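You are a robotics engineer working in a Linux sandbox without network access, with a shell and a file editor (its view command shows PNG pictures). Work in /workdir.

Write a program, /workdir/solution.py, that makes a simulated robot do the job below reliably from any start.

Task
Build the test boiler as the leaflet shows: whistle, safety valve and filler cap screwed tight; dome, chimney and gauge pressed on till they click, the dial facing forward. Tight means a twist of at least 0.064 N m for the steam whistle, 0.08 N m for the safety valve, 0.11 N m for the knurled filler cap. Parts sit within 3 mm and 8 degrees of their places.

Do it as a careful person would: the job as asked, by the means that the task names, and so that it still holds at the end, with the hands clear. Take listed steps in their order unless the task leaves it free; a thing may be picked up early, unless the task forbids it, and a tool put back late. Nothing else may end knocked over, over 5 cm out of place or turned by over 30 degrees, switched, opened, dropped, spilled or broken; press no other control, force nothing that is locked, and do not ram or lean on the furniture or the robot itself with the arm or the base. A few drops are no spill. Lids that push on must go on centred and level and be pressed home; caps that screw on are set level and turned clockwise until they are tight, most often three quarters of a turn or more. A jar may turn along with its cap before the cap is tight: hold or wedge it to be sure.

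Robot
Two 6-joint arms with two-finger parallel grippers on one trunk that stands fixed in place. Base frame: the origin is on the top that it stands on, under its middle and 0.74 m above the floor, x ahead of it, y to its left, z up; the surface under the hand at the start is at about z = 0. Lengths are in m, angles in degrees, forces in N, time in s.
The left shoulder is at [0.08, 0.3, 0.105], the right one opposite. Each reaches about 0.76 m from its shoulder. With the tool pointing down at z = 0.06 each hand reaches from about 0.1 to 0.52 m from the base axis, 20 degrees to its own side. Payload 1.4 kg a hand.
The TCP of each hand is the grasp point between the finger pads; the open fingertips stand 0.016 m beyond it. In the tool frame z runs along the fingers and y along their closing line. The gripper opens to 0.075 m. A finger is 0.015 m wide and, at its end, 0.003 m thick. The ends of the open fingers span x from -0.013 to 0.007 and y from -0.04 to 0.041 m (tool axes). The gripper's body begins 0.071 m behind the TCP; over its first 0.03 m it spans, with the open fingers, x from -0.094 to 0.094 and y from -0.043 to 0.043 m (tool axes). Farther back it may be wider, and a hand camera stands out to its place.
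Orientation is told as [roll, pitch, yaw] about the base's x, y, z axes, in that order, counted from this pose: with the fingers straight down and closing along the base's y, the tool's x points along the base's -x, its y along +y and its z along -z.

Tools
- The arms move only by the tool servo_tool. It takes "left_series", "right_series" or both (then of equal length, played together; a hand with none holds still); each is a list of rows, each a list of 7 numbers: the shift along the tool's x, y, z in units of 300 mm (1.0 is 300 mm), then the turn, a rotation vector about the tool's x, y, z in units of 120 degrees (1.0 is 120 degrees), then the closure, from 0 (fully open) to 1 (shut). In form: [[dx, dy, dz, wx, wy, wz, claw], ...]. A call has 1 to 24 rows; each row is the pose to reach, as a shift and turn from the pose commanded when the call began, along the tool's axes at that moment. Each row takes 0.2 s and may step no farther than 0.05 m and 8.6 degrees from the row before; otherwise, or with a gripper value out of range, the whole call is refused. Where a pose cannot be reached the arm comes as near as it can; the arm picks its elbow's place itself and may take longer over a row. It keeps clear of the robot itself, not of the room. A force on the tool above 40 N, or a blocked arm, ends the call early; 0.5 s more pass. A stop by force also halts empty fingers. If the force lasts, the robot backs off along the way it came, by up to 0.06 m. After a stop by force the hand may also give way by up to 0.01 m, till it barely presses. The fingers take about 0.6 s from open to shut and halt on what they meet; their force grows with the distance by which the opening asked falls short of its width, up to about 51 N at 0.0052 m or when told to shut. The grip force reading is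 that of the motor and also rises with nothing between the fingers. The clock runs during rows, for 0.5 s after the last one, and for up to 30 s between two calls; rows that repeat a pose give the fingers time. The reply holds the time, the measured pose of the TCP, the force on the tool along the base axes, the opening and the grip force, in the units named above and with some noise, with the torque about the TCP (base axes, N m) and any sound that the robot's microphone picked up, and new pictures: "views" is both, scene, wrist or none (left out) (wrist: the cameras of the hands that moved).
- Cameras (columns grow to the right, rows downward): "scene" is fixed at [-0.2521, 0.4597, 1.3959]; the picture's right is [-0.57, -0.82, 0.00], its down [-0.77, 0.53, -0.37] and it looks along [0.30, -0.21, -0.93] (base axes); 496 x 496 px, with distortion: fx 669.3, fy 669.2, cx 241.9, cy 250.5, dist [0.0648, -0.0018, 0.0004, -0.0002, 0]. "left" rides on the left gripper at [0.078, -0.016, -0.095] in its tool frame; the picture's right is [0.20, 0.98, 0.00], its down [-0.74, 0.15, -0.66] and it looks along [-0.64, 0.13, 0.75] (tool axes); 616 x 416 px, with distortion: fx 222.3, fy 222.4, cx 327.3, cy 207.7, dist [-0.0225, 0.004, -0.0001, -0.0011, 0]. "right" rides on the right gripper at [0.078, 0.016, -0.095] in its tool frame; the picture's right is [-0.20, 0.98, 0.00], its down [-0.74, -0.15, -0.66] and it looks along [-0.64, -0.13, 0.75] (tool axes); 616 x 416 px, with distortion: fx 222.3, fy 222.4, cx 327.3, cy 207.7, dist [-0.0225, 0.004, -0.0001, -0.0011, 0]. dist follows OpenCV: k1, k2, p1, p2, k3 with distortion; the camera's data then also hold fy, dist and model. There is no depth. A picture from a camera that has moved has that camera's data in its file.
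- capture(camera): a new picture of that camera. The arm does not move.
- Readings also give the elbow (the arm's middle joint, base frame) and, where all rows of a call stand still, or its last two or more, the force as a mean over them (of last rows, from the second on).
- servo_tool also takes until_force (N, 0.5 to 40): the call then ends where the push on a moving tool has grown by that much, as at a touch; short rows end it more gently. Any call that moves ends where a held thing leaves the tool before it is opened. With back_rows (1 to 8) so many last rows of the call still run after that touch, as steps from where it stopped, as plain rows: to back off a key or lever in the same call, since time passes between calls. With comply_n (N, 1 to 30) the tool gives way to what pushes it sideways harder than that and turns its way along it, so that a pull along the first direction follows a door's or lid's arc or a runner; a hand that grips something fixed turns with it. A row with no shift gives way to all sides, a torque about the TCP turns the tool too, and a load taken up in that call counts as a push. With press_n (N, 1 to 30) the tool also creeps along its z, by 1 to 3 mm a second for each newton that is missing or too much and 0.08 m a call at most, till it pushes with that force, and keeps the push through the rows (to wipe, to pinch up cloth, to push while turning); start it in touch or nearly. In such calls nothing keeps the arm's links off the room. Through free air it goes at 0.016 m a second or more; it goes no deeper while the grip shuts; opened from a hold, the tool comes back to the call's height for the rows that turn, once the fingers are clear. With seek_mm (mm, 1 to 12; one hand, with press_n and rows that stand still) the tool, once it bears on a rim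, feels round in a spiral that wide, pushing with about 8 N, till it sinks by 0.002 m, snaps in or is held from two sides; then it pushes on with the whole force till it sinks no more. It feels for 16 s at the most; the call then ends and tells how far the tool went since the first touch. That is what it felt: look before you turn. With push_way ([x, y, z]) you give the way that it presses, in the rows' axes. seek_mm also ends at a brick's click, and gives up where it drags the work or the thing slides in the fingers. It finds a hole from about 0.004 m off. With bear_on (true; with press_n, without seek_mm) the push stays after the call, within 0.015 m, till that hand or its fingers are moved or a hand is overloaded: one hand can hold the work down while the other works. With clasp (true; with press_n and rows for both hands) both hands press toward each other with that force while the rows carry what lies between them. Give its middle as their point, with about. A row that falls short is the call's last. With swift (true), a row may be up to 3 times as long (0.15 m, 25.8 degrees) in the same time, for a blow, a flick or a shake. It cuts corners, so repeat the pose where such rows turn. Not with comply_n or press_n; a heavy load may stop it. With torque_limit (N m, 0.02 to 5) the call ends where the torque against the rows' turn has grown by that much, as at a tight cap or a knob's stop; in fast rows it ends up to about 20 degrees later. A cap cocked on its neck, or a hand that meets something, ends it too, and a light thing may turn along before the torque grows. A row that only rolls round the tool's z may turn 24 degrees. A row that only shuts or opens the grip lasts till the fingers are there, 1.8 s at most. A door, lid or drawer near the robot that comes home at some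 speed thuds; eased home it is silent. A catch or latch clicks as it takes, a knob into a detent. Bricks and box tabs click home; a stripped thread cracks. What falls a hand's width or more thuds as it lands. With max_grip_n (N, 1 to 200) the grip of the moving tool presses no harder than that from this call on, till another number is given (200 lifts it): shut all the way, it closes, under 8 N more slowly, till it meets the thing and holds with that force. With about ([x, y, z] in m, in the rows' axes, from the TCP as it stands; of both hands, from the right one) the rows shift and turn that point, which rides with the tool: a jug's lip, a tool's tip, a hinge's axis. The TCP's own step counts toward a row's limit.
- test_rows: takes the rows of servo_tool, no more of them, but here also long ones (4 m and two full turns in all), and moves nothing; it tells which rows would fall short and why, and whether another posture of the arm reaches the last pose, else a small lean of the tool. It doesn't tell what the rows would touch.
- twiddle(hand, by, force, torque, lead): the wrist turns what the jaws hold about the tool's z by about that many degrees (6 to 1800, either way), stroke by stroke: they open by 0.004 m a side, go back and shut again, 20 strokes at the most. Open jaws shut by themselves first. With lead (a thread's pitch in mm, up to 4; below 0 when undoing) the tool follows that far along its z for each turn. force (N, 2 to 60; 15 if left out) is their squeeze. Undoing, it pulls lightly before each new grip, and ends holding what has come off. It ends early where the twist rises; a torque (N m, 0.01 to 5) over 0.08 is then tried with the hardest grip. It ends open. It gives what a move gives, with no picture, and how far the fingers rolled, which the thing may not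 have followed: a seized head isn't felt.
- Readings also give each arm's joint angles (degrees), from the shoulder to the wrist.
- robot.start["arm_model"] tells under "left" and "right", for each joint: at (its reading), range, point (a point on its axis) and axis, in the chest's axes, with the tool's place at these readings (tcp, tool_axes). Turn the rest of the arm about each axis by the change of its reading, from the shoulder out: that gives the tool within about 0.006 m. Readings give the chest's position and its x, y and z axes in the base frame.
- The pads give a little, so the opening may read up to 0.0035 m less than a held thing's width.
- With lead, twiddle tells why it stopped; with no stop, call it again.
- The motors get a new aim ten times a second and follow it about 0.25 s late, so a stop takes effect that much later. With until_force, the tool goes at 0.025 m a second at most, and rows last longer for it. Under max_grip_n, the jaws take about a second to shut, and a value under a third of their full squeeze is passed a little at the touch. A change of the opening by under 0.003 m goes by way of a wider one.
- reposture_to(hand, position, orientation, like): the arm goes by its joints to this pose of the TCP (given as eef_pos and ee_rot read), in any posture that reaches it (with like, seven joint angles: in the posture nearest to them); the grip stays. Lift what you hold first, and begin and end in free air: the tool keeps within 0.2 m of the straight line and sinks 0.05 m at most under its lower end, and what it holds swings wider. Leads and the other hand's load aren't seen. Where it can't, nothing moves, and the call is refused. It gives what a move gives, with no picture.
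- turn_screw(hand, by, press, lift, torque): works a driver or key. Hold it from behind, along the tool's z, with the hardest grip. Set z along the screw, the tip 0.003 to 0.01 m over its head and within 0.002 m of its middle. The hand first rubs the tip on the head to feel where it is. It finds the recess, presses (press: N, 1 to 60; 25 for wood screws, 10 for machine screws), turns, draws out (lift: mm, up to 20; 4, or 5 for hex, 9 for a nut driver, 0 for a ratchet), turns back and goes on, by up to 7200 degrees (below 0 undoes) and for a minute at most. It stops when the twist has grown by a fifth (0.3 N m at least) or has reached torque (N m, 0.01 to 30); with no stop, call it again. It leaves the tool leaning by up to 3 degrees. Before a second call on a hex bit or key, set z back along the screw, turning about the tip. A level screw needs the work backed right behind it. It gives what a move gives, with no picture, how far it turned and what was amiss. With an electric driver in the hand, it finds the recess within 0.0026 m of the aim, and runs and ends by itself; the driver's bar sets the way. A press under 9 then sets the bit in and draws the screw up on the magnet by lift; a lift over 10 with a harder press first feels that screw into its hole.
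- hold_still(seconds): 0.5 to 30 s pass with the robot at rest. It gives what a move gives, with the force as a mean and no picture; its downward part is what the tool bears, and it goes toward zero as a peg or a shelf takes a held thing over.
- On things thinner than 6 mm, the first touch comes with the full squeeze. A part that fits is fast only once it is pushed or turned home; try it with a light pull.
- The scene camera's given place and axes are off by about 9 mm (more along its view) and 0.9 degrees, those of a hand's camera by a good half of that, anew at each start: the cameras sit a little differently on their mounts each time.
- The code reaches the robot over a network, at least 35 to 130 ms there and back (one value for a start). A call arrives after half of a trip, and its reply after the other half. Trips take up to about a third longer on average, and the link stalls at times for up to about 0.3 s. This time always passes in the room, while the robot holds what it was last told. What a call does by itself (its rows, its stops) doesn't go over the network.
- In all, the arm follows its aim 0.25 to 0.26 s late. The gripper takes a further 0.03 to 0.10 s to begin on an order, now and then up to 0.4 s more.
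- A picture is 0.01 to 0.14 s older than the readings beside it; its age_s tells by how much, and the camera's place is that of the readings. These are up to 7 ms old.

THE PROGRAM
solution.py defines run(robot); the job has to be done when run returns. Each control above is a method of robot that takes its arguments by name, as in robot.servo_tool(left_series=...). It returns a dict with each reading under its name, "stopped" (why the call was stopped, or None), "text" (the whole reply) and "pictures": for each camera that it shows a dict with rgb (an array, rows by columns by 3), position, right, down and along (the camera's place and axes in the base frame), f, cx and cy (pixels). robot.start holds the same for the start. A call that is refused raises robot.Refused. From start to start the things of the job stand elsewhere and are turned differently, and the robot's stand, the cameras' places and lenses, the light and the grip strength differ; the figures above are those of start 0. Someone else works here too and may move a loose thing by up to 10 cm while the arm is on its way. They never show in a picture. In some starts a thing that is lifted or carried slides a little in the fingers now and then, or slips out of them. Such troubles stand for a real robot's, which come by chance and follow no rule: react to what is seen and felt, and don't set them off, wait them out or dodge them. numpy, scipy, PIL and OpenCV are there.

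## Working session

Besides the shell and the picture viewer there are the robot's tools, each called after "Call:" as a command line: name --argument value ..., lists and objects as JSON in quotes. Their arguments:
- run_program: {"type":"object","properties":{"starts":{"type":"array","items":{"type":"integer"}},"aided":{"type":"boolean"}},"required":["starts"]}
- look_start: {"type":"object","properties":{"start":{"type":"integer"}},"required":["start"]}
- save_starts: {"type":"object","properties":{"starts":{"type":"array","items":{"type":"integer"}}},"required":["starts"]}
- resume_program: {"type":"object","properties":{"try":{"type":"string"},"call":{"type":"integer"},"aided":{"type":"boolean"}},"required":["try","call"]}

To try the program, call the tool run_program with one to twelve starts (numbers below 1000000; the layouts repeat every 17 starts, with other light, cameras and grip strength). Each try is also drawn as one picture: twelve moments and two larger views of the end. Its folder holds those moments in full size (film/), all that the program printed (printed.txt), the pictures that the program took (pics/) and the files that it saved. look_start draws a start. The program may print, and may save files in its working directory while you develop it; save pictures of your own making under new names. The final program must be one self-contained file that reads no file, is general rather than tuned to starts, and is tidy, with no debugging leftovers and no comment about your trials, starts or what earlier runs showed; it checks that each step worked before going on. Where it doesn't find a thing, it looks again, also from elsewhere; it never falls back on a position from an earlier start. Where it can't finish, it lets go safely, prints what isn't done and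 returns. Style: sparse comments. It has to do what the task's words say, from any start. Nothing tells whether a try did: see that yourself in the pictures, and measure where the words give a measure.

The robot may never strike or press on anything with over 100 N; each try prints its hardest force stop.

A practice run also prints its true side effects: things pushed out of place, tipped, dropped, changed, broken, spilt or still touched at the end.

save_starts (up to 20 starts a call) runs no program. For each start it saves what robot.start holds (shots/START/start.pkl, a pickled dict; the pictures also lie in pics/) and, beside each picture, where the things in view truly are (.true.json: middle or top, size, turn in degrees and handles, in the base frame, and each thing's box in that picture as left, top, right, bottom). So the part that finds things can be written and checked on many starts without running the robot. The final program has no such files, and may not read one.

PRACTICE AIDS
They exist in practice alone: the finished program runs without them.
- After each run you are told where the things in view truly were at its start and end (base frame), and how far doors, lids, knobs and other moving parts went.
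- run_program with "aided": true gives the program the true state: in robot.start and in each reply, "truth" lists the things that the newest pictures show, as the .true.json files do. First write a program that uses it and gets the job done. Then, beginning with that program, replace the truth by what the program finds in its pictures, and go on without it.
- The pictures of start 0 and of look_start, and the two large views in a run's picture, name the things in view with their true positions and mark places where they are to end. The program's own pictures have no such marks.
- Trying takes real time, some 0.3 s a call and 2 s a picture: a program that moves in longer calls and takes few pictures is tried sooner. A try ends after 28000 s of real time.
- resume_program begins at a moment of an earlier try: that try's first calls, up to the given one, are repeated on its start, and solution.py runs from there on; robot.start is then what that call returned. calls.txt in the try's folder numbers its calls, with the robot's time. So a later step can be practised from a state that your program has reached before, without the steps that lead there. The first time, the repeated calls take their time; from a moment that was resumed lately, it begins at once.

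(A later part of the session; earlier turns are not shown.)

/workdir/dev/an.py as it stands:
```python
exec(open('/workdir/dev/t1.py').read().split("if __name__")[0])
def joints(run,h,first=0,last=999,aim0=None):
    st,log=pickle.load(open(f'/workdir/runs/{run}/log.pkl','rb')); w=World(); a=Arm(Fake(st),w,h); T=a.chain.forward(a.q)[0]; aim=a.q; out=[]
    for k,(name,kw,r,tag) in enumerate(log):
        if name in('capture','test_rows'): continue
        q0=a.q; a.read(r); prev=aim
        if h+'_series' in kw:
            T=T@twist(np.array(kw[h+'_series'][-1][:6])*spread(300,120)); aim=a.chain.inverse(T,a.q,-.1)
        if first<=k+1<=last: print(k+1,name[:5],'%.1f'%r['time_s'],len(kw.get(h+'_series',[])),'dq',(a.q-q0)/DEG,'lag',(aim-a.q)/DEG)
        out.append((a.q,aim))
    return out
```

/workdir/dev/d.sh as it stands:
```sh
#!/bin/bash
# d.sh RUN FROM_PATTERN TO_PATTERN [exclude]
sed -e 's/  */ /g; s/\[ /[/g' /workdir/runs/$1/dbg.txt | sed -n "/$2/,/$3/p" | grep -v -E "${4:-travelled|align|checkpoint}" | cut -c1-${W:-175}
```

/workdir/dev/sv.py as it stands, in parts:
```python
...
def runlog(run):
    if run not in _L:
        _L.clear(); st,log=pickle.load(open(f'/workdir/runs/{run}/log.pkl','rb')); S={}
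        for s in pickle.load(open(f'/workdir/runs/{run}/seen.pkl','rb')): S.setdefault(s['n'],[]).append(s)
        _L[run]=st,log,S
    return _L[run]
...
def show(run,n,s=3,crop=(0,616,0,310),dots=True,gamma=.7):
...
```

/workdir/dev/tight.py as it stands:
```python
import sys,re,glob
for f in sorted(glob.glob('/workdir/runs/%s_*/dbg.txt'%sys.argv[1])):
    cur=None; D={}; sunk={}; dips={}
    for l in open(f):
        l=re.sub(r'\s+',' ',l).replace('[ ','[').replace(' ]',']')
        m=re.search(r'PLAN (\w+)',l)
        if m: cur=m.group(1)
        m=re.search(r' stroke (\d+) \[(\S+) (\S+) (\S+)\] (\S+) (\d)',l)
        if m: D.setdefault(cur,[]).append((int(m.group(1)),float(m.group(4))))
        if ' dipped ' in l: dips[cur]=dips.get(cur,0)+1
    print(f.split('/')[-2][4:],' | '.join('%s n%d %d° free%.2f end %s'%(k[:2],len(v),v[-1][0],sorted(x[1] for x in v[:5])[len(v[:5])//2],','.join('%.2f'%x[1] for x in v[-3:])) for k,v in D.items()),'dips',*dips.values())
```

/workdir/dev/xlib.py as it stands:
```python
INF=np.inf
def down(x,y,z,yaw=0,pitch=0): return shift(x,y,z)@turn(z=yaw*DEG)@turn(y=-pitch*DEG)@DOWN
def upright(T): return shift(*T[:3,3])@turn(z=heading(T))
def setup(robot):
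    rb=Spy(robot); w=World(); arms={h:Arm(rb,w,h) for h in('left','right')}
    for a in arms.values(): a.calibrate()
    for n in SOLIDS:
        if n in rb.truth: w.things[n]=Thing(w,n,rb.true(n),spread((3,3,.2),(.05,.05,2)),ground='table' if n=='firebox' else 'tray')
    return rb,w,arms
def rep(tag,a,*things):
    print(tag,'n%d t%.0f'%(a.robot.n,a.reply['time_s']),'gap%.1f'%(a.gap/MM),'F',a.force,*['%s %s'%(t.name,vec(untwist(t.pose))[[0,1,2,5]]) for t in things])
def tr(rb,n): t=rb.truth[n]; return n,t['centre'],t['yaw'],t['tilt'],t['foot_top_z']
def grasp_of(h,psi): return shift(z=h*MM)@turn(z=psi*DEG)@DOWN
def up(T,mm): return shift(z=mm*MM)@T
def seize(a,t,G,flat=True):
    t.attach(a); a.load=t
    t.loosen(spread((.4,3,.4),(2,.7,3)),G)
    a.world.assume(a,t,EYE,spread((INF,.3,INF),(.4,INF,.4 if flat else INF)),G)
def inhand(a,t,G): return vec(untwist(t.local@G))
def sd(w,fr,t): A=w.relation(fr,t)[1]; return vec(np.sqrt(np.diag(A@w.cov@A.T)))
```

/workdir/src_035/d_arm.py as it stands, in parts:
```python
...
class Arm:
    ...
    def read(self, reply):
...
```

Call:
run_program --starts '[136,137,139,140,141,142,143,145,146,147]' --aided false

```text
start 136: the program ran to its end; ended at 123 s after 65 calls; force stops 0; side effects: none; picture: runs/036_start136/film.png
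truly, at the start (base frame, m): ceramic burner middle [0.133, 0.445, 0.012], turned -90.0 degrees; copper boiler barrel middle [0.207, 0.495, 0.042], turned -90.0 degrees; steam whistle middle [0.141, -0.021, 0.024], turned -95.0 degrees; safety valve middle [0.136, -0.087, 0.02], turned -95.0 degrees; knurled filler cap middle [0.131, -0.153, 0.014], turned -95.0 degrees; brass steam dome middle [0.217, -0.027, 0.018], turned -95.0 degrees; black chimney middle [0.211, -0.093, 0.04], turned -95.0 degrees; pressure gauge middle [0.206, -0.159, 0.027], turned -95.0 degrees; boiler leaflet middle [0.427, 0.205, 0.133], turned -90.0 degrees; boiler firebox middle [0.185, 0.195, 0.03], turned -90.0 degrees; shallow cream tray middle [0.175, 0.495, 0.007], turned -90.0 degrees; shallow white tray middle [0.174, -0.09, 0.007], turned -95.0 degrees; yellow duster middle [0.562, 0.524, 0.019], its own corners [[0.654, 0.587, 0.015], [0.647, 0.48, 0.003], [0.454, 0.465, 0.005], [0.603, 0.625, 0.015]], 30% lying open; blue sock middle [0.4, 0.669, 0.003], its own corners (two of the hem, then the upper outer ends) [[0.219, 0.713, 0.006], [0.394, 0.585, 0.002], [0.594, 0.684, 0.003], [0.557, 0.75, 0.006]], the middle of its top edge [0.372, 0.681, 0.002], 100% lying open
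truly, at the end (base frame, m): ceramic burner middle [0.133, 0.445, 0.012], turned -90.0 degrees; copper boiler barrel middle [0.207, 0.495, 0.042], turned -90.0 degrees; steam whistle middle [0.141, -0.021, 0.024], turned -95.0 degrees; safety valve middle [0.136, -0.087, 0.02], turned -95.0 degrees; knurled filler cap middle [0.131, -0.153, 0.014], turned -95.0 degrees; brass steam dome middle [0.217, -0.027, 0.018], turned -95.0 degrees; black chimney middle [0.211, -0.093, 0.04], turned -95.0 degrees; pressure gauge middle [0.206, -0.159, 0.027], turned -95.0 degrees; boiler leaflet middle [0.427, 0.205, 0.133], turned -90.0 degrees; boiler firebox middle [0.185, 0.195, 0.03], turned -90.0 degrees; shallow cream tray middle [0.175, 0.495, 0.007], turned -90.0 degrees; shallow white tray middle [0.174, -0.09, 0.007], turned -95.0 degrees
giving up: no arm can take the burner to its place
Traceback (most recent call last):
  File "solution.py", line 2294, in run
    job.build()
    ~~~~~~~~~^^
  File "solution.py", line 2252, in build
    self.step = self.plan(part)
                ~~~~~~~~~^^^^^^
  File "solution.py", line 2206, in plan
    raise Hopeless(f'no arm can take the {part.name} to its place')
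solmod.Hopeless: no arm can take the burner to its place
not done: burner, barrel, whistle, valve, cap, dome, chimney, gauge

start 137: the program ran to its end; ended at 1465 s after 696 calls; force stops 0; side effects: none; picture: runs/036_start137/film.png
truly, at the start (base frame, m): ceramic burner middle [0.133, 0.445, 0.012], turned -90.0 degrees; copper boiler barrel middle [0.207, 0.495, 0.042], turned -90.0 degrees; steam whistle middle [0.137, -0.039, 0.024], turned -90.0 degrees; safety valve middle [0.137, -0.105, 0.02], turned -90.0 degrees; knurled filler cap middle [0.137, -0.171, 0.014], turned -90.0 degrees; brass steam dome middle [0.213, -0.039, 0.018], turned -90.0 degrees; black chimney middle [0.213, -0.105, 0.04], turned -90.0 degrees; pressure gauge middle [0.213, -0.171, 0.027], turned -90.0 degrees; boiler leaflet middle [0.452, 0.172, 0.133], turned -80.0 degrees; boiler firebox middle [0.185, 0.195, 0.03], turned -90.0 degrees; shallow cream tray middle [0.175, 0.495, 0.007], turned -90.0 degrees; shallow white tray middle [0.175, -0.105, 0.007], turned -90.0 degrees; yellow duster middle [0.562, 0.524, 0.019], its own corners [[0.654, 0.587, 0.015], [0.647, 0.48, 0.003], [0.454, 0.465, 0.005], [0.603, 0.625, 0.015]], 30% lying open; blue sock middle [0.4, 0.669, 0.003], its own corners (two of the hem, then the upper outer ends) [[0.219, 0.713, 0.006], [0.394, 0.585, 0.002], [0.594, 0.684, 0.003], [0.557, 0.75, 0.006]], the middle of its top edge [0.372, 0.681, 0.002], 100% lying open
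truly, at the end (base frame, m): copper boiler barrel middle [0.185, 0.205, 0.074], turned -90.0 degrees; steam whistle middle [0.185, 0.249, 0.123], turned -93.0 degrees; safety valve middle [0.185, 0.161, 0.119], turned -57.0 degrees; knurled filler cap middle [0.185, 0.119, 0.113], turned -45.0 degrees; brass steam dome middle [0.185, 0.205, 0.117], turned -161.0 degrees; black chimney middle [0.186, 0.291, 0.139], turned 10.0 degrees; pressure gauge middle [0.155, 0.077, 0.075], turned -90.0 degrees; boiler leaflet middle [0.452, 0.172, 0.133], turned -80.0 degrees; boiler firebox middle [0.185, 0.195, 0.03], turned -90.0 degrees; shallow white tray middle [0.175, -0.105, 0.007], turned -90.0 degrees; shallow cream tray middle [0.175, 0.495, 0.007], turned -90.0 degrees
the cap has slipped out of the fingers
the boiler is built

start 139: the program ran to its end; ended at 1289 s after 586 calls; force stops 0; side effects: none; picture: runs/036_start139/film.png
truly, at the start (base frame, m): ceramic burner middle [0.133, 0.445, 0.012], turned -90.0 degrees; copper boiler barrel middle [0.207, 0.495, 0.042], turned -90.0 degrees; steam whistle middle [0.137, -0.039, 0.024], turned -90.0 degrees; safety valve middle [0.137, -0.105, 0.02], turned -90.0 degrees; knurled filler cap middle [0.137, -0.171, 0.014], turned -90.0 degrees; brass steam dome middle [0.213, -0.039, 0.018], turned -90.0 degrees; black chimney middle [0.213, -0.105, 0.04], turned -90.0 degrees; pressure gauge middle [0.213, -0.171, 0.027], turned -90.0 degrees; boiler leaflet middle [0.405, 0.199, 0.133], turned -88.0 degrees; boiler firebox middle [0.185, 0.195, 0.03], turned -90.0 degrees; shallow cream tray middle [0.175, 0.495, 0.007], turned -90.0 degrees; shallow white tray middle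 [0.175, -0.105, 0.007], turned -90.0 degrees; yellow duster middle [0.562, 0.524, 0.019], its own corners [[0.654, 0.587, 0.015], [0.647, 0.48, 0.003], [0.454, 0.465, 0.005], [0.603, 0.625, 0.015]], 30% lying open; blue sock middle [0.4, 0.669, 0.003], its own corners (two of the hem, then the upper outer ends) [[0.219, 0.713, 0.006], [0.394, 0.585, 0.002], [0.594, 0.684, 0.003], [0.557, 0.75, 0.006]], the middle of its top edge [0.372, 0.681, 0.002], 100% lying open
truly, at the end (base frame, m): copper boiler barrel middle [0.185, 0.205, 0.074], turned -90.0 degrees; steam whistle middle [0.185, 0.249, 0.123], turned -41.0 degrees; safety valve middle [0.185, 0.161, 0.119], turned -65.0 degrees; knurled filler cap middle [0.185, 0.119, 0.113], turned -132.0 degrees; brass steam dome middle [0.185, 0.205, 0.117], turned -154.0 degrees; black chimney middle [0.186, 0.291, 0.139], turned 89.0 degrees; pressure gauge middle [0.155, 0.077, 0.075], turned -90.0 degrees; boiler leaflet middle [0.405, 0.199, 0.133], turned -88.0 degrees; boiler firebox middle [0.185, 0.195, 0.03], turned -90.0 degrees; shallow white tray middle [0.175, -0.105, 0.007], turned -90.0 degrees; shallow cream tray middle [0.175, 0.495, 0.007], turned -90.0 degrees
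the boiler is built

start 140: the program ran to its end; ended at 1328 s after 605 calls; force stops 0; side effects: none; picture: runs/036_start140/film.png
truly, at the start (base frame, m): ceramic burner middle [0.133, 0.445, 0.012], turned -90.0 degrees; copper boiler barrel middle [0.207, 0.495, 0.042], turned -90.0 degrees; steam whistle middle [0.137, -0.039, 0.024], turned -90.0 degrees; safety valve middle [0.137, -0.105, 0.02], turned -90.0 degrees; knurled filler cap middle [0.137, -0.171, 0.014], turned -90.0 degrees; brass steam dome middle [0.213, -0.039, 0.018], turned -90.0 degrees; black chimney middle [0.213, -0.105, 0.04], turned -90.0 degrees; pressure gauge middle [0.213, -0.171, 0.027], turned -90.0 degrees; boiler leaflet middle [0.414, 0.161, 0.133], turned -99.0 degrees; boiler firebox middle [0.185, 0.195, 0.03], turned -90.0 degrees; shallow cream tray middle [0.175, 0.495, 0.007], turned -90.0 degrees; shallow white tray middle [0.175, -0.105, 0.007], turned -90.0 degrees; yellow duster middle [0.562, 0.524, 0.019], its own corners [[0.654, 0.587, 0.015], [0.647, 0.48, 0.003], [0.454, 0.465, 0.005], [0.603, 0.625, 0.015]], 30% lying open; blue sock middle [0.4, 0.669, 0.003], its own corners (two of the hem, then the upper outer ends) [[0.219, 0.713, 0.006], [0.394, 0.585, 0.002], [0.594, 0.684, 0.003], [0.557, 0.75, 0.006]], the middle of its top edge [0.372, 0.681, 0.002], 100% lying open
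truly, at the end (base frame, m): ceramic burner middle [0.185, 0.205, 0.02], turned 90.0 degrees; copper boiler barrel middle [0.185, 0.205, 0.074], turned -90.0 degrees; steam whistle middle [0.185, 0.249, 0.123], turned -43.0 degrees; safety valve middle [0.185, 0.161, 0.119], turned -56.0 degrees; knurled filler cap middle [0.185, 0.119, 0.113], turned -157.0 degrees; brass steam dome middle [0.185, 0.205, 0.117], turned -158.0 degrees; black chimney middle [0.185, 0.291, 0.139], turned -33.0 degrees; pressure gauge middle [0.155, 0.077, 0.075], turned -90.0 degrees; boiler leaflet middle [0.414, 0.161, 0.133], turned -99.0 degrees; boiler firebox middle [0.185, 0.195, 0.03], turned -90.0 degrees; shallow cream tray middle [0.175, 0.495, 0.007], turned -90.0 degrees; shallow white tray middle [0.175, -0.105, 0.007], turned -90.0 degrees
the barrel has slipped out of the fingers
the boiler is built

start 141: the program ran to its end; ended at 1280 s after 610 calls; force stops 0; side effects: none; picture: runs/036_start141/film.png
truly, at the start (base frame, m): ceramic burner middle [0.135, 0.043, 0.012], turned -92.0 degrees; copper boiler barrel middle [0.211, 0.09, 0.042], turned -92.0 degrees; steam whistle middle [0.167, -0.429, 0.024], turned -112.0 degrees; safety valve middle [0.142, -0.49, 0.02], turned -112.0 degrees; knurled filler cap middle [0.118, -0.551, 0.014], turned -112.0 degrees; brass steam dome middle [0.238, -0.457, 0.018], turned -112.0 degrees; black chimney middle [0.213, -0.518, 0.04], turned -112.0 degrees; pressure gauge middle [0.188, -0.58, 0.027], turned -112.0 degrees; blue sock middle [0.4, 0.269, 0.003], its own corners (two of the hem, then the upper outer ends) [[0.219, 0.313, 0.006], [0.394, 0.185, 0.002], [0.594,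 0.284, 0.003], [0.557, 0.35, 0.006]], the middle of its top edge [0.372, 0.281, 0.002], 100% lying open; blue sock middle [0.4, 0.386, 0.003], its own corners (two of the hem, then the upper outer ends) [[0.219, 0.43, 0.006], [0.394, 0.302, 0.002], [0.594, 0.401, 0.003], [0.557, 0.467, 0.006]], the middle of its top edge [0.372, 0.398, 0.002], 100% lying open; shallow white tray middle [0.178, -0.504, 0.007], turned -112.0 degrees; yellow duster middle [0.562, 0.124, 0.019], its own corners [[0.654, 0.187, 0.015], [0.647, 0.08, 0.003], [0.454, 0.065, 0.005], [0.603, 0.225, 0.015]], 30% lying open; shallow cream tray middle [0.179, 0.092, 0.007], turned -92.0 degrees; boiler firebox middle [0.185, -0.205, 0.03], turned -90.0 degrees
truly, at the end (base frame, m): ceramic burner middle [0.185, -0.195, 0.02], turned -89.0 degrees; copper boiler barrel middle [0.185, -0.195, 0.074], turned -90.0 degrees; steam whistle middle [0.185, -0.151, 0.123], turned 27.0 degrees; safety valve middle [0.185, -0.239, 0.119], turned -39.0 degrees; knurled filler cap middle [0.185, -0.281, 0.113], turned -46.0 degrees; brass steam dome middle [0.185, -0.195, 0.117], turned -126.0 degrees; black chimney middle [0.186, -0.109, 0.139], turned 8.0 degrees; pressure gauge middle [0.155, -0.323, 0.075], turned -90.0 degrees; boiler leaflet middle [0.442, -0.242, 0.133], turned -92.0 degrees; boiler firebox middle [0.185, -0.205, 0.03], turned -90.0 degrees; blue sock middle [0.4, 0.269, 0.003], its own corners (two of the hem, then the upper outer ends) [[0.219, 0.313, 0.006], [0.394, 0.185, 0.002], [0.594, 0.284, 0.003], [0.557, 0.35, 0.006]], the middle of its top edge [0.372, 0.281, 0.002], 100% lying open; blue sock middle [0.4, 0.386, 0.003], its own corners (two of the hem, then the upper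 outer ends) [[0.219, 0.43, 0.006], [0.394, 0.302, 0.002], [0.594, 0.401, 0.003], [0.557, 0.467, 0.006]], the middle of its top edge [0.372, 0.398, 0.002], 100% lying open; shallow white tray middle [0.178, -0.504, 0.007], turned -112.0 degrees; shallow cream tray middle [0.179, 0.092, 0.007], turned -92.0 degrees
moved: burner
the boiler is built

start 142: the program ran to its end; ended at 1228 s after 588 calls; force stops 0; side effects: none; picture: runs/036_start142/film.png
truly, at the start (base frame, m): copper boiler barrel middle [0.207, 0.495, 0.042], turned -90.0 degrees; steam whistle middle [0.137, -0.039, 0.024], turned -90.0 degrees; safety valve middle [0.137, -0.105, 0.02], turned -90.0 degrees; knurled filler cap middle [0.137, -0.171, 0.014], turned -90.0 degrees; brass steam dome middle [0.213, -0.039, 0.018], turned -90.0 degrees; black chimney middle [0.213, -0.105, 0.04], turned -90.0 degrees; pressure gauge middle [0.213, -0.171, 0.027], turned -90.0 degrees; boiler leaflet middle [0.452, 0.176, 0.133], turned -93.0 degrees; boiler firebox middle [0.185, 0.195, 0.03], turned -90.0 degrees; shallow cream tray middle [0.175, 0.495, 0.007], turned -90.0 degrees; shallow white tray middle [0.175, -0.105, 0.007], turned -90.0 degrees; yellow duster middle [0.562, 0.524, 0.019], its own corners [[0.654, 0.587, 0.015], [0.647, 0.48, 0.003], [0.454, 0.465, 0.005], [0.603, 0.625, 0.015]], 30% lying open; blue sock middle [0.4, 0.669, 0.003], its own corners (two of the hem, then the upper outer ends) [[0.219, 0.713, 0.006], [0.394, 0.585, 0.002], [0.594, 0.684, 0.003], [0.557, 0.75, 0.006]], the middle of its top edge [0.372, 0.681, 0.002], 100% lying open
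truly, at the end (base frame, m): ceramic burner middle [0.185, 0.205, 0.02], turned -90.0 degrees; copper boiler barrel middle [0.185, 0.206, 0.074], turned -90.0 degrees; steam whistle middle [0.185, 0.25, 0.123], turned -66.0 degrees; safety valve middle [0.185, 0.162, 0.119], turned -55.0 degrees; knurled filler cap middle [0.185, 0.12, 0.113], turned -120.0 degrees; brass steam dome middle [0.185, 0.206, 0.117], turned -144.0 degrees; black chimney middle [0.185, 0.292, 0.139], turned -34.0 degrees; pressure gauge middle [0.155, 0.077, 0.075], turned -90.0 degrees; boiler leaflet middle [0.452, 0.176, 0.133], turned -93.0 degrees; boiler firebox middle [0.185, 0.195, 0.03], turned -90.0 degrees; shallow white tray middle [0.175, -0.105, 0.007], turned -90.0 degrees; shallow cream tray middle [0.175, 0.495, 0.007], turned -90.0 degrees
the boiler is built

start 143: the program ran to its end; ended at 1268 s after 616 calls; force stops 0; side effects: none; picture: runs/036_start143/film.png
truly, at the start (base frame, m): ceramic burner middle [0.12, 0.044, 0.012], turned -94.0 degrees; copper boiler barrel middle [0.197, 0.089, 0.042], turned -94.0 degrees; steam whistle middle [0.137, -0.439, 0.024], turned -90.0 degrees; safety valve middle [0.137, -0.505, 0.02], turned -90.0 degrees; knurled filler cap middle [0.137, -0.571, 0.014], turned -90.0 degrees; brass steam dome middle [0.213, -0.439, 0.018], turned -90.0 degrees; black chimney middle [0.213, -0.505, 0.04], turned -90.0 degrees; pressure gauge middle [0.213, -0.571, 0.027], turned -90.0 degrees; blue sock middle [0.4, 0.269, 0.003], its own corners (two of the hem, then the upper outer ends) [[0.219, 0.313, 0.006], [0.394, 0.185, 0.002], [0.594, 0.284, 0.003], [0.557, 0.35, 0.006]], the middle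 of its top edge [0.372, 0.281, 0.002], 100% lying open; blue sock middle [0.4, 0.386, 0.003], its own corners (two of the hem, then the upper outer ends) [[0.219, 0.43, 0.006], [0.394, 0.302, 0.002], [0.594, 0.401, 0.003], [0.557, 0.467, 0.006]], the middle of its top edge [0.372, 0.398, 0.002], 100% lying open; shallow white tray middle [0.175, -0.505, 0.007], turned -90.0 degrees; yellow duster middle [0.562, 0.124, 0.019], its own corners [[0.654, 0.187, 0.015], [0.647, 0.08, 0.003], [0.454, 0.065, 0.005], [0.603, 0.225, 0.015]], 30% lying open; shallow cream tray middle [0.166, 0.091, 0.007], turned -94.0 degrees; boiler firebox middle [0.185, -0.205, 0.03], turned -90.0 degrees
truly, at the end (base frame, m): copper boiler barrel middle [0.185, -0.195, 0.074], turned -90.0 degrees; steam whistle middle [0.185, -0.151, 0.123], turned -45.0 degrees; safety valve middle [0.185, -0.239, 0.119], turned -17.0 degrees; knurled filler cap middle [0.185, -0.281, 0.113], turned -13.0 degrees; brass steam dome middle [0.185, -0.195, 0.117], turned -44.0 degrees; black chimney middle [0.186, -0.109, 0.139], turned 24.0 degrees; pressure gauge middle [0.155, -0.323, 0.075], turned -90.0 degrees; boiler leaflet middle [0.413, -0.232, 0.133], turned -88.0 degrees; boiler firebox middle [0.185, -0.205, 0.03], turned -90.0 degrees; blue sock middle [0.4, 0.269, 0.003], its own corners (two of the hem, then the upper outer ends) [[0.219, 0.313, 0.006], [0.394, 0.185, 0.002], [0.594, 0.284, 0.003], [0.557, 0.35, 0.006]], the middle of its top edge [0.372, 0.281, 0.002], 100% lying open; blue sock middle [0.4, 0.386, 0.003], its own corners (two of the hem, then the upper outer ends) [[0.219, 0.43, 0.006], [0.394, 0.302, 0.002], [0.594, 0.401, 0.003], [0.557, 0.467, 0.006]], the middle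 of its top edge [0.372, 0.398, 0.002], 100% lying open; shallow white tray middle [0.175, -0.505, 0.007], turned -90.0 degrees; shallow cream tray middle [0.166, 0.091, 0.007], turned -94.0 degrees
the boiler is built

start 145: the program ran to its end; ended at 1182 s after 555 calls; force stops 0; side effects: none; picture: runs/036_start145/film.png
truly, at the start (base frame, m): ceramic burner middle [0.133, 0.445, 0.012], turned -90.0 degrees; copper boiler barrel middle [0.207, 0.495, 0.042], turned -90.0 degrees; steam whistle middle [0.135, -0.049, 0.024], turned -88.0 degrees; safety valve middle [0.137, -0.115, 0.02], turned -88.0 degrees; knurled filler cap middle [0.139, -0.181, 0.014], turned -88.0 degrees; brass steam dome middle [0.211, -0.047, 0.018], turned -88.0 degrees; black chimney middle [0.213, -0.113, 0.04], turned -88.0 degrees; pressure gauge middle [0.215, -0.179, 0.027], turned -88.0 degrees; boiler leaflet middle [0.413, 0.177, 0.133], turned -99.0 degrees; boiler firebox middle [0.185, 0.195, 0.03], turned -90.0 degrees; shallow cream tray middle [0.175, 0.495, 0.007], turned -90.0 degrees; shallow white tray middle [0.175, -0.114, 0.007], turned -88.0 degrees; yellow duster middle [0.562, 0.524, 0.019], its own corners [[0.654, 0.587, 0.015], [0.647, 0.48, 0.003], [0.454, 0.465, 0.005], [0.603, 0.625, 0.015]], 30% lying open; blue sock middle [0.4, 0.669, 0.003], its own corners (two of the hem, then the upper outer ends) [[0.219, 0.713, 0.006], [0.394, 0.585, 0.002], [0.594, 0.684, 0.003], [0.557, 0.75, 0.006]], the middle of its top edge [0.372, 0.681, 0.002], 100% lying open
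truly, at the end (base frame, m): ceramic burner middle [0.186, 0.206, 0.02], turned 90.0 degrees; copper boiler barrel middle [0.185, 0.206, 0.074], turned -90.0 degrees; steam whistle middle [0.185, 0.25, 0.123], turned 5.0 degrees; safety valve middle [0.185, 0.162, 0.119], turned -65.0 degrees; knurled filler cap middle [0.185, 0.12, 0.113], turned -156.0 degrees; brass steam dome middle [0.185, 0.206, 0.117], turned -129.0 degrees; black chimney middle [0.186, 0.292, 0.139], turned -8.0 degrees; pressure gauge middle [0.155, 0.077, 0.075], turned -90.0 degrees; boiler leaflet middle [0.413, 0.177, 0.133], turned -99.0 degrees; boiler firebox middle [0.185, 0.195, 0.03], turned -90.0 degrees; shallow cream tray middle [0.175, 0.495, 0.007], turned -90.0 degrees; shallow white tray middle [0.175, -0.114, 0.007], turned -88.0 degrees
the boiler is built

start 146: the program ran to its end; ended at 1383 s after 656 calls; force stops 0; side effects: none; picture: runs/036_start146/film.png
truly, at the start (base frame, m): ceramic burner middle [0.133, 0.045, 0.012], turned -90.0 degrees; copper boiler barrel middle [0.207, 0.095, 0.042], turned -90.0 degrees; steam whistle middle [0.145, -0.462, 0.024], turned -96.0 degrees; safety valve middle [0.139, -0.527, 0.02], turned -96.0 degrees; knurled filler cap middle [0.132, -0.593, 0.014], turned -96.0 degrees; brass steam dome middle [0.221, -0.469, 0.018], turned -96.0 degrees; black chimney middle [0.214, -0.535, 0.04], turned -96.0 degrees; pressure gauge middle [0.208, -0.601, 0.027], turned -96.0 degrees; blue sock middle [0.4, 0.269, 0.003], its own corners (two of the hem, then the upper outer ends) [[0.219, 0.313, 0.006], [0.394, 0.185, 0.002], [0.594, 0.284, 0.003], [0.557, 0.35, 0.006]], the middle of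 its top edge [0.372, 0.281, 0.002], 100% lying open; blue sock middle [0.4, 0.386, 0.003], its own corners (two of the hem, then the upper outer ends) [[0.219, 0.43, 0.006], [0.394, 0.302, 0.002], [0.594, 0.401, 0.003], [0.557, 0.467, 0.006]], the middle of its top edge [0.372, 0.398, 0.002], 100% lying open; shallow white tray middle [0.176, -0.531, 0.007], turned -96.0 degrees; yellow duster middle [0.562, 0.124, 0.019], its own corners [[0.654, 0.187, 0.015], [0.647, 0.08, 0.003], [0.454, 0.065, 0.005], [0.603, 0.225, 0.015]], 30% lying open; shallow cream tray middle [0.175, 0.095, 0.007], turned -90.0 degrees; boiler firebox middle [0.185, -0.205, 0.03], turned -90.0 degrees
truly, at the end (base frame, m): ceramic burner middle [0.185, -0.195, 0.02], turned -90.0 degrees; copper boiler barrel middle [0.185, -0.195, 0.074], turned -90.0 degrees; steam whistle middle [0.186, -0.151, 0.123], turned 101.0 degrees; knurled filler cap middle [0.185, -0.281, 0.113], turned 0.0 degrees; brass steam dome middle [0.185, -0.195, 0.117], turned -101.0 degrees; black chimney middle [0.186, -0.109, 0.139], turned 23.0 degrees; pressure gauge middle [0.155, -0.323, 0.075], turned -90.0 degrees; boiler leaflet middle [0.441, -0.243, 0.133], turned -104.0 degrees; blue sock middle [0.4, 0.269, 0.003], its own corners (two of the hem, then the upper outer ends) [[0.219, 0.313, 0.006], [0.394, 0.185, 0.002], [0.594, 0.284, 0.003], [0.557, 0.35, 0.006]], the middle of its top edge [0.372, 0.281, 0.002], 100% lying open; blue sock middle [0.4, 0.386, 0.003], its own corners (two of the hem, then the upper outer ends) [[0.219, 0.43, 0.006], [0.394, 0.302, 0.002], [0.594, 0.401, 0.003], [0.557, 0.467, 0.006]], the middle of its top edge [0.372, 0.398, 0.002], 100% lying open; boiler firebox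 middle [0.185, -0.205, 0.03], turned -90.0 degrees; shallow cream tray middle [0.175, 0.095, 0.007], turned -90.0 degrees; shallow white tray middle [0.176, -0.531, 0.007], turned -96.0 degrees
the boiler is built

start 147: the program ran to its end; ended at 1576 s after 755 calls; force stops 0; side effects: none; picture: runs/036_start147/film.png
truly, at the start (base frame, m): ceramic burner middle [0.133, 0.045, 0.012], turned -90.0 degrees; copper boiler barrel middle [0.207, 0.095, 0.042], turned -90.0 degrees; steam whistle middle [0.17, -0.434, 0.024], turned -115.0 degrees; safety valve middle [0.142, -0.493, 0.02], turned -115.0 degrees; knurled filler cap middle [0.114, -0.553, 0.014], turned -115.0 degrees; brass steam dome middle [0.239, -0.466, 0.018], turned -115.0 degrees; black chimney middle [0.211, -0.526, 0.04], turned -115.0 degrees; pressure gauge middle [0.183, -0.586, 0.027], turned -115.0 degrees; blue sock middle [0.4, 0.269, 0.003], its own corners (two of the hem, then the upper outer ends) [[0.219, 0.313, 0.006], [0.394, 0.185, 0.002], [0.594, 0.284, 0.003], [0.557, 0.35, 0.006]], the middle of its top edge [0.372, 0.281, 0.002], 100% lying open; blue sock middle [0.4, 0.386, 0.003], its own corners (two of the hem, then the upper outer ends) [[0.219, 0.43, 0.006], [0.394, 0.302, 0.002], [0.594, 0.401, 0.003], [0.557, 0.467, 0.006]], the middle of its top edge [0.372, 0.398, 0.002], 100% lying open; shallow white tray middle [0.177, -0.51, 0.007], turned -115.0 degrees; yellow duster middle [0.562, 0.124, 0.019], its own corners [[0.654, 0.187, 0.015], [0.647, 0.08, 0.003], [0.454, 0.065, 0.005], [0.603, 0.225, 0.015]], 30% lying open; shallow cream tray middle [0.175, 0.095, 0.007], turned -90.0 degrees; boiler firebox middle [0.185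, -0.205, 0.03], turned -90.0 degrees
truly, at the end (base frame, m): ceramic burner middle [0.185, -0.195, 0.02], turned -90.0 degrees; copper boiler barrel middle [0.185, -0.195, 0.074], turned -90.0 degrees; steam whistle middle [0.185, -0.151, 0.123], turned 0.0 degrees; safety valve middle [0.185, -0.239, 0.119], turned 47.0 degrees; knurled filler cap middle [0.185, -0.281, 0.113], turned -31.0 degrees; brass steam dome middle [0.185, -0.195, 0.117], turned -114.0 degrees; black chimney middle [0.186, -0.109, 0.139], turned 1.0 degrees; pressure gauge middle [0.155, -0.323, 0.075], turned -90.0 degrees; boiler leaflet middle [0.46, -0.241, 0.133], turned -95.0 degrees; blue sock middle [0.4, 0.269, 0.003], its own corners (two of the hem, then the upper outer ends) [[0.219, 0.313, 0.006], [0.394, 0.185, 0.002], [0.594, 0.284, 0.003], [0.557, 0.35, 0.006]], the middle of its top edge [0.372, 0.281, 0.002], 100% lying open; boiler firebox middle [0.185, -0.205, 0.03], turned -90.0 degrees; blue sock middle [0.4, 0.386, 0.003], its own corners (two of the hem, then the upper outer ends) [[0.219, 0.43, 0.006], [0.394, 0.302, 0.002], [0.594, 0.401, 0.003], [0.557, 0.467, 0.006]], the middle of its top edge [0.372, 0.398, 0.002], 100% lying open; shallow cream tray middle [0.175, 0.095, 0.007], turned -90.0 degrees; shallow white tray middle [0.176, -0.51, 0.007], turned -115.0 degrees
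the firebox is not where it was
the boiler is built
```

```bash
cd /workdir; sort -k2 -n /tmp/mem.log | head -2; pkill -f 'seq 1 200'; python3 dev/tight.py 036; W=170 dev/d.sh 036_start136 'lead' 'NEVER' 'checkpoint' | awk '/lead/{split($0,a,"ev "); split(a[2],b," "); if (b[1]>0.05) print; next}{print}' | head -70
```

```text
00:16 1092
00:15 1116
start136  dips
start137 wh n16 1505° free0.02 end 0.04,0.30,0.27 | va n12 1530° free0.05 end 0.04,0.25,0.30 | ca n10 1485° free0.04 end 0.09,0.23,0.41 dips 3 2 2 2 1 1 2
start139 wh n22 1515° free0.07 end 0.05,0.16,0.31 | va n10 1485° free0.05 end 0.07,0.18,0.26 | ca n10 1485° free0.06 end 0.07,0.21,0.22 dips 1 2 2 2 1 1 1
start140 wh n22 1515° free0.06 end 0.05,0.27,0.25 | va n11 1530° free0.05 end 0.14,0.48,0.48 | ca n11 1530° free0.05 end 0.08,0.35,0.40 dips 1 2 2 2 1 1 1
start141 wh n11 1530° free0.06 end 0.12,0.33,0.31 | va n10 1485° free0.07 end 0.09,0.18,0.33 | ca n31 1515° free0.07 end 0.06,0.31,0.30 dips 1 2 2 2 1 1 1
start142 wh n15 1530° free0.05 end 0.07,0.24,0.21 | va n10 1485° free0.06 end 0.08,0.18,0.47 | ca n10 1485° free0.05 end 0.05,0.20,0.23 dips 2 2 2 2 1 1 1
start143 wh n11 1530° free0.06 end 0.08,0.26,0.25 | va n12 1530° free0.04 end 0.07,0.36,0.35 | ca n22 1495° free0.08 end 0.02,0.23,0.34 dips 1 2 2 2 1 1 1
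start145 wh n10 1485° free0.05 end 0.05,0.14,0.39 | va n11 1530° free0.05 end 0.06,0.47,0.43 | ca n11 1530° free0.06 end 0.07,0.32,0.29 dips 1 2 2 2 1 1 1
start146 wh n11 1530° free0.06 end 0.02,0.31,0.32 | va n15 1530° free0.03 end 0.08,0.42,0.44 | ca n31 1540° free0.07 end 0.19,0.36,0.36 dips 1 2 2 2 1 1 1
start147 wh n11 1530° free0.06 end 0.13,0.28,0.28 | va n15 1530° free0.06 end 0.09,0.44,0.38 | ca n39 1540° free0.07 end 0.21,0.34,0.30 dips 1 2 3 2 1 3 2
 lead firebox 0.71 U [176 196 31] yaw -88 tilt 0 ev 1.56 63/1713 68/1883 67/1018 65/1785 - - - 57/1537
 lead firebox 0.71 U [179 218 31] yaw 92 tilt 0 ev 0.89 42/1670 49/2040 51/1181 54/1898 - - - 55/1295
 lead barrel 0.57 U [191 497 43] yaw -88 tilt 0 ev 0.97 42/1352 60/246 39/1064 51/562 - - - -
 lead barrel 0.57 U [193 501 43] yaw 91 tilt 0 ev 0.45 28/1286 47/180 27/1006 40/402 - - - -
 lead barrel 0.45 U [189 536 43] yaw 90 tilt 0 ev 0.06 21/922 18/1071 33/71 31/211 - - - -
 lead leaflet 1.27 U [423 207 133] yaw -89 tilt 0 ev 0.89 66/290 68/275 67/250 62/155 38/190 - 47/157 57/251
 lead chimney 1.04 U [211 -92 41] yaw 53 tilt 0 ev 1.86 68/464 - - - 72/359 67/316 - 61/257
 lead dome 1.06 U [215 -24 19] yaw -22 tilt 0 ev 0.80 62/145 - - - - - - 59/135
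 lead valve 0.87 U [134 -86 21] yaw -51 tilt 0 ev 0.64 51/126 - - - 54/196 - - -
 lead whistle 0.56 U [138 -20 24] yaw -44 tilt 0 ev 0.54 58/151 - - - - - - 37/136
 lead cap 0.91 U [130 -153 14] yaw -70 tilt 0 ev 0.55 49/84 - - - 47/93 - - -
 lead gauge 0.82 U [208 -158 27] yaw -93 tilt 0 ev 0.96 53/224 - - - 64/278 57/241 - 51/171
 lead gauge 0.82 U [207 -159 27] yaw 85 tilt 0 ev 0.47 46/147 - - - 47/174 50/203 - 35/107
n32 t66 r g75.0 F[1 1 -2] travelled [0.4 -0. -0. 0.3 -1. 0.4]
n35 t70 l g75.1 F[2 -1 2] travelled [0.2 -0.3 -0.3 -0. -0.1 -0.1]
n38 t75 l g75.1 F[-1 2 -2] travelled [0.1 -0.4 -0.2 0.3 0.1 -0.1]
n41 t78 l g75.1 F[-2 1 -2] travelled [0.5 -0.1 -0.1 0. 0. -0. ]
n44 t82 l g75.1 F[-2 0 -1] travelled [-0.3 0.2 0.2 -0.3 0.1 0.1]
n48 t86 l g75.1 F[1 -1 -3] travelled [0.4 -0.2 0.5 -0.1 0.2 0.4]
n51 t91 r g75.0 F[1 0 1] travelled [-0.8 -0.2 0.2 -0.4 0.2 -0.1]
n54 t96 r g75.0 F[-1 -2 -1] travelled [-0.3 -0.3 0.1 0. 0.5 -0.5]
n57 t99 r g75.0 F[-2 -1 -2] travelled [-0.1 0.5 -0.5 -0.2 0.2 -0.4]
n60 t103 r g75.0 F[-3 -1 -1] travelled [-0.2 0.1 0.3 0. -0.1 -0.1]
 lead burner 0.40 U [103 372 13] yaw -179 tilt 0 ev 0.18 28/476 11/479 21/505 26/384 - - - - 20/359 22/320 - - - - 34/203 -
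 lead burner 0.37 U [132 367 13] yaw -178 tilt 0 ev 0.12 23/513 15/617 17/482 20/510 26/526 - - - - 13/386 - 32/73 - - 37/138 -
 GIVING UP no arm can take the burner to its place
n65 t122 r g75.0 F[0 2 -3] travelled [-0.5 0.2 -0.1 0.5 -0.4 -0.4]
```

View /workdir/runs/036_start136/film.png

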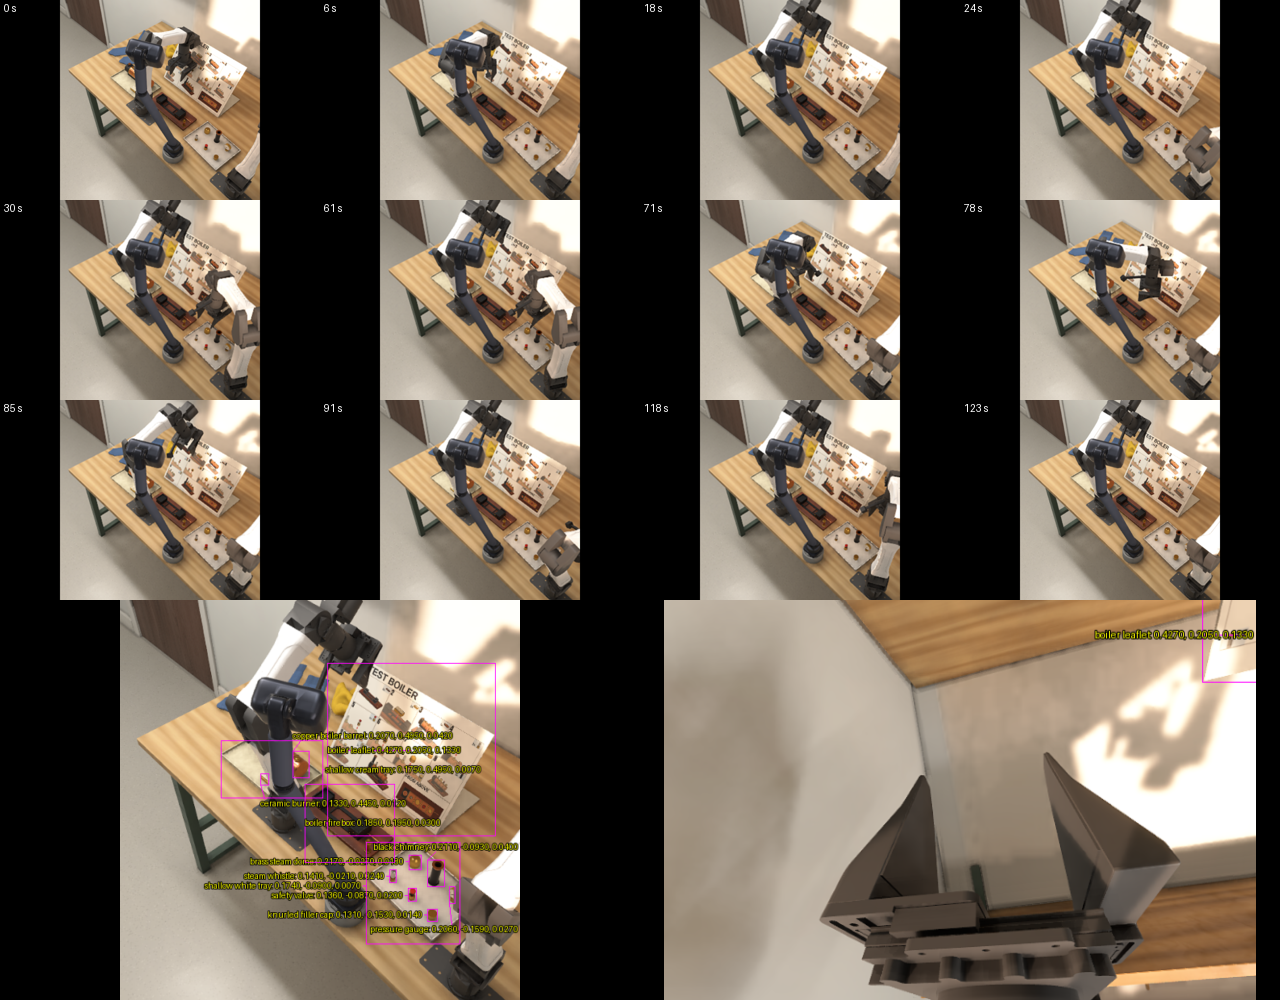

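```bash
cd /workdir; export OMP_NUM_THREADS=1; grep -n 'lead burner' runs/036_start136/dbg.txt | sed 's/  */ /g' | cut -c1-150; cat > /tmp/g2.py <<'E'
exec(open('/workdir/dev/sv.py').read())
run='036_start136'
st,log,S=runlog(run)
ns=[n for n,(k,kw,r,t) in enumerate(log,1) if k=='capture' and kw['camera']=='left']; print(ns)
ims=[show(run,n,1,dots=False,gamma=1) for n in ns[:6]]
cv2.imwrite('/workdir/v/m1.png',np.vstack([np.hstack(ims[i:i+2]) for i in (0,2,4)]))
E
python3 /tmp/g2.py
```

```text
21: lead burner 0.40 U [101 374 13] yaw -179 tilt 0 ev 0.04 28/475 12/479 21/506 26/386 - - - -
22: lead burner 0.35 U [200 376 13] yaw 177 tilt 0 ev -1.00 20/402
23: lead burner 0.34 U [119 373 13] yaw -179 tilt 0 ev -0.04 26/535 13/603 17/495 22/493 - - - -
24: lead burner 0.34 U [151 376 13] yaw -178 tilt 0 ev -1.00 19/428
45: lead burner 0.42 U [199 375 13] yaw -178 tilt 0 ev -0.11 22/575 11/482 18/421 19/374 27/315 - - - - 22/432 20/451 6/21 - - 15/145 -
46: lead burner 0.40 U [103 372 13] yaw -179 tilt 0 ev 0.18 28/476 11/479 21/505 26/384 - - - - 20/359 22/320 - - - - 34/203 -
47: lead burner 0.39 U [180 370 13] yaw -177 tilt 0 ev -0.10 25/544 11/536 17/404 17/481 27/371 - - - - 15/459 20/494 - - - - -
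48: lead burner 0.37 U [132 367 13] yaw -178 tilt 0 ev 0.12 23/513 15/617 17/482 20/510 26/526 - - - - 13/386 - 32/73 - - 37/138 -
[3, 6, 9, 13, 36, 39, 42, 45]
```

View /workdir/v/m1.png

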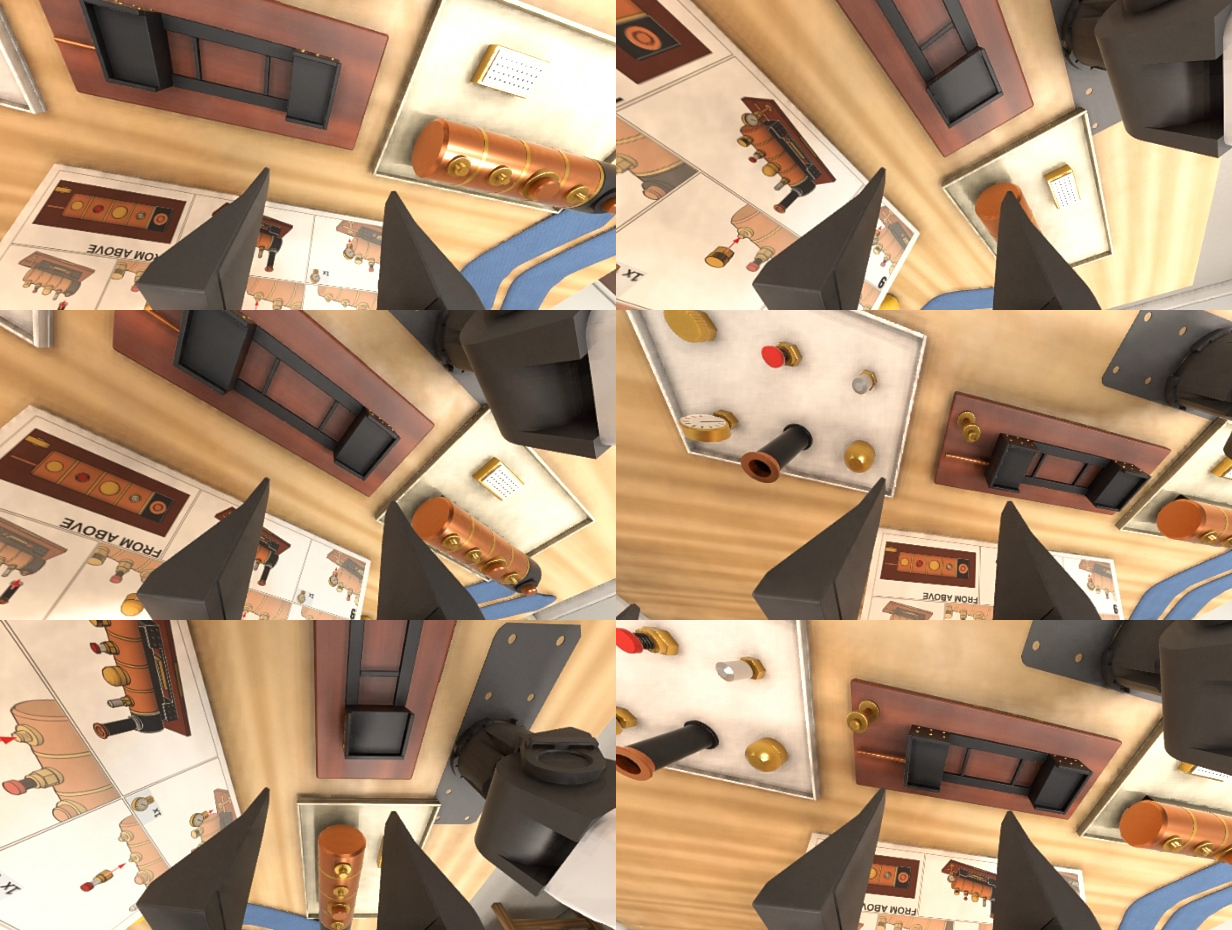

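```bash
cd /workdir; cat dev/det.py; cat /tmp/d2.py 2>/dev/null; cat dev/sfit.py | head -30
```

```text
# offline detection on run-031 views
exec(open('/workdir/dev/sv.py').read())
def views031(run):
    st,log,S=runlog(run); rb=Spy(Fake(st)); job=Job(rb); V=[]
    for k,(call,kw,r,tag) in enumerate(log):
        rb.note(r); rb.n=k+1
        if call=='servo_tool':
            a=job.arms[0 if 'left_series' in kw else 1]; q=a.q; a.read(r); a.slack=np.clip(a.slack+(a.q-q)/BACKLASH,-1,1)
        if call=='capture' and kw['camera']!='scene':
            a=job.arms[kw['camera']=='right']; V.append(View(a.camera,picture(run,k+1),[(a.fingers(),inv(a.camera.local))]))
    p=Picture(st['pictures']['scene']); S=View(Thing(job.world,'camera',p.given,spread((9,9,14),.9)),p)
    return rb,job,V,S
exec(open('/workdir/dev/det.py').read())
for run in sys.argv[1:]:
    rb,job,V,S=views031(run); w=job.world; V=[V[k] for k in (0,3,1,5,7,10,8,12)]
    for name in ('firebox','barrel','leaflet','burner','chimney','dome','valve','whistle','cap','gauge'):
        t0=time.time(); LINES.clear(); tr=rb.true(name)
        t=Thing(w,name,EYE,spread(1,1),ground='table' if name in('firebox','leaflet') else 'tray')
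        al=lambda m:(m[:,0]>.07)&(m[:,0]<.7)&(abs(m[:,1])<.8)
        ok=w.find(t,V,al)
        e=vec(between(tr,t.pose))
        print('%-8s %s %.1fs err'%(name,ok,time.time()-t0),e[:2].round(),round(wrap(e[5]*DEG,t.period)/DEG) if t.period else '',flush=True)
        for l in LINES: print('     ',l.split(None,2)[2])
exec(open('/workdir/dev/an.py').read())
class P(dict):
    __getattr__=dict.__getitem__
def sfit(build,p0,views,free=None,widths=(2,1.5,1,.8,.7,.7),sd=2.):
    """views: dict(pic,T,ground,others,[prior sd6],[arg]); pose per view free"""
    p=dict(p0); free=list(p0 if free is None else free); nf=len(free)
    for width in widths:
        terms=[]; cache={}
        for v in views:
            a=v.get('arg',())
            if a not in cache:
                m=Shape(build(P(p),*a)); cache[a]=m,[(Shape(build(P({**p,k:p[k]+1e-3}),*a),m.counts).points-m.points)/1e-3 for k in free]
            m,dX=cache[a]; v['shape']=m; v.setdefault('T0',v['T'])
            o=Outline(v['pic'],m,v['T'],v.get('others',()),v['ground']); at,w=o.peaks(int(2*width+2))
            Js=np.stack([((v['pic'].project(apply(v['T'],o.points+d[o.index]*1e-2))-o.pixels)*o.across).sum(1)/1e-2 for d in dX],1)
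            terms.append((at,w,np.c_[Js,np.einsum('nij,ni->nj',o.flow(),o.across)]))
        N=nf+6*len(views); x=np.zeros(N)
        pw=np.concatenate([[1/sd**2]*nf]+[1/v.get('prior',spread(10,3))**2 for v in views]); x0=np.concatenate([[p[k]-p0[k] for k in free]]+[between(v['T0'],v['T']) for v in views])
        for it in range(5):
            H=np.diag(pw); b=-pw*x0
            for j,(at,w,J) in enumerate(terms):
                ix=np.r_[:nf,nf+6*j:nf+6*j+6]; r,hit=pull(at,w,J@x[ix],width); k=hit/(hit+.15)*.3/min(width,2)**2
                H[np.ix_(ix,ix)]+=J.T@(J*k[:,None]); b[ix]+=J.T@(k*r); views[j]['score']=hit.mean()
            x=np.linalg.solve(H,b)
        for j,k in enumerate(free): p[k]+=x[j]
        for j,v in enumerate(views): v['T']=v['T']@twist(x[nf+6*j:nf+6*j+6])
    err=np.sqrt(np.diag(np.linalg.inv(H))[:nf])
    print(', '.join('%s=%.2f'%(k,p[k])+('(%.1f)'%e if e>.25 else '') for k,e in zip(free,err))); print('scores',np.array([v['score'] for v in views]))
    return p
def draw(v,s=4,pad=10,gamma=.7,dots=True):
```

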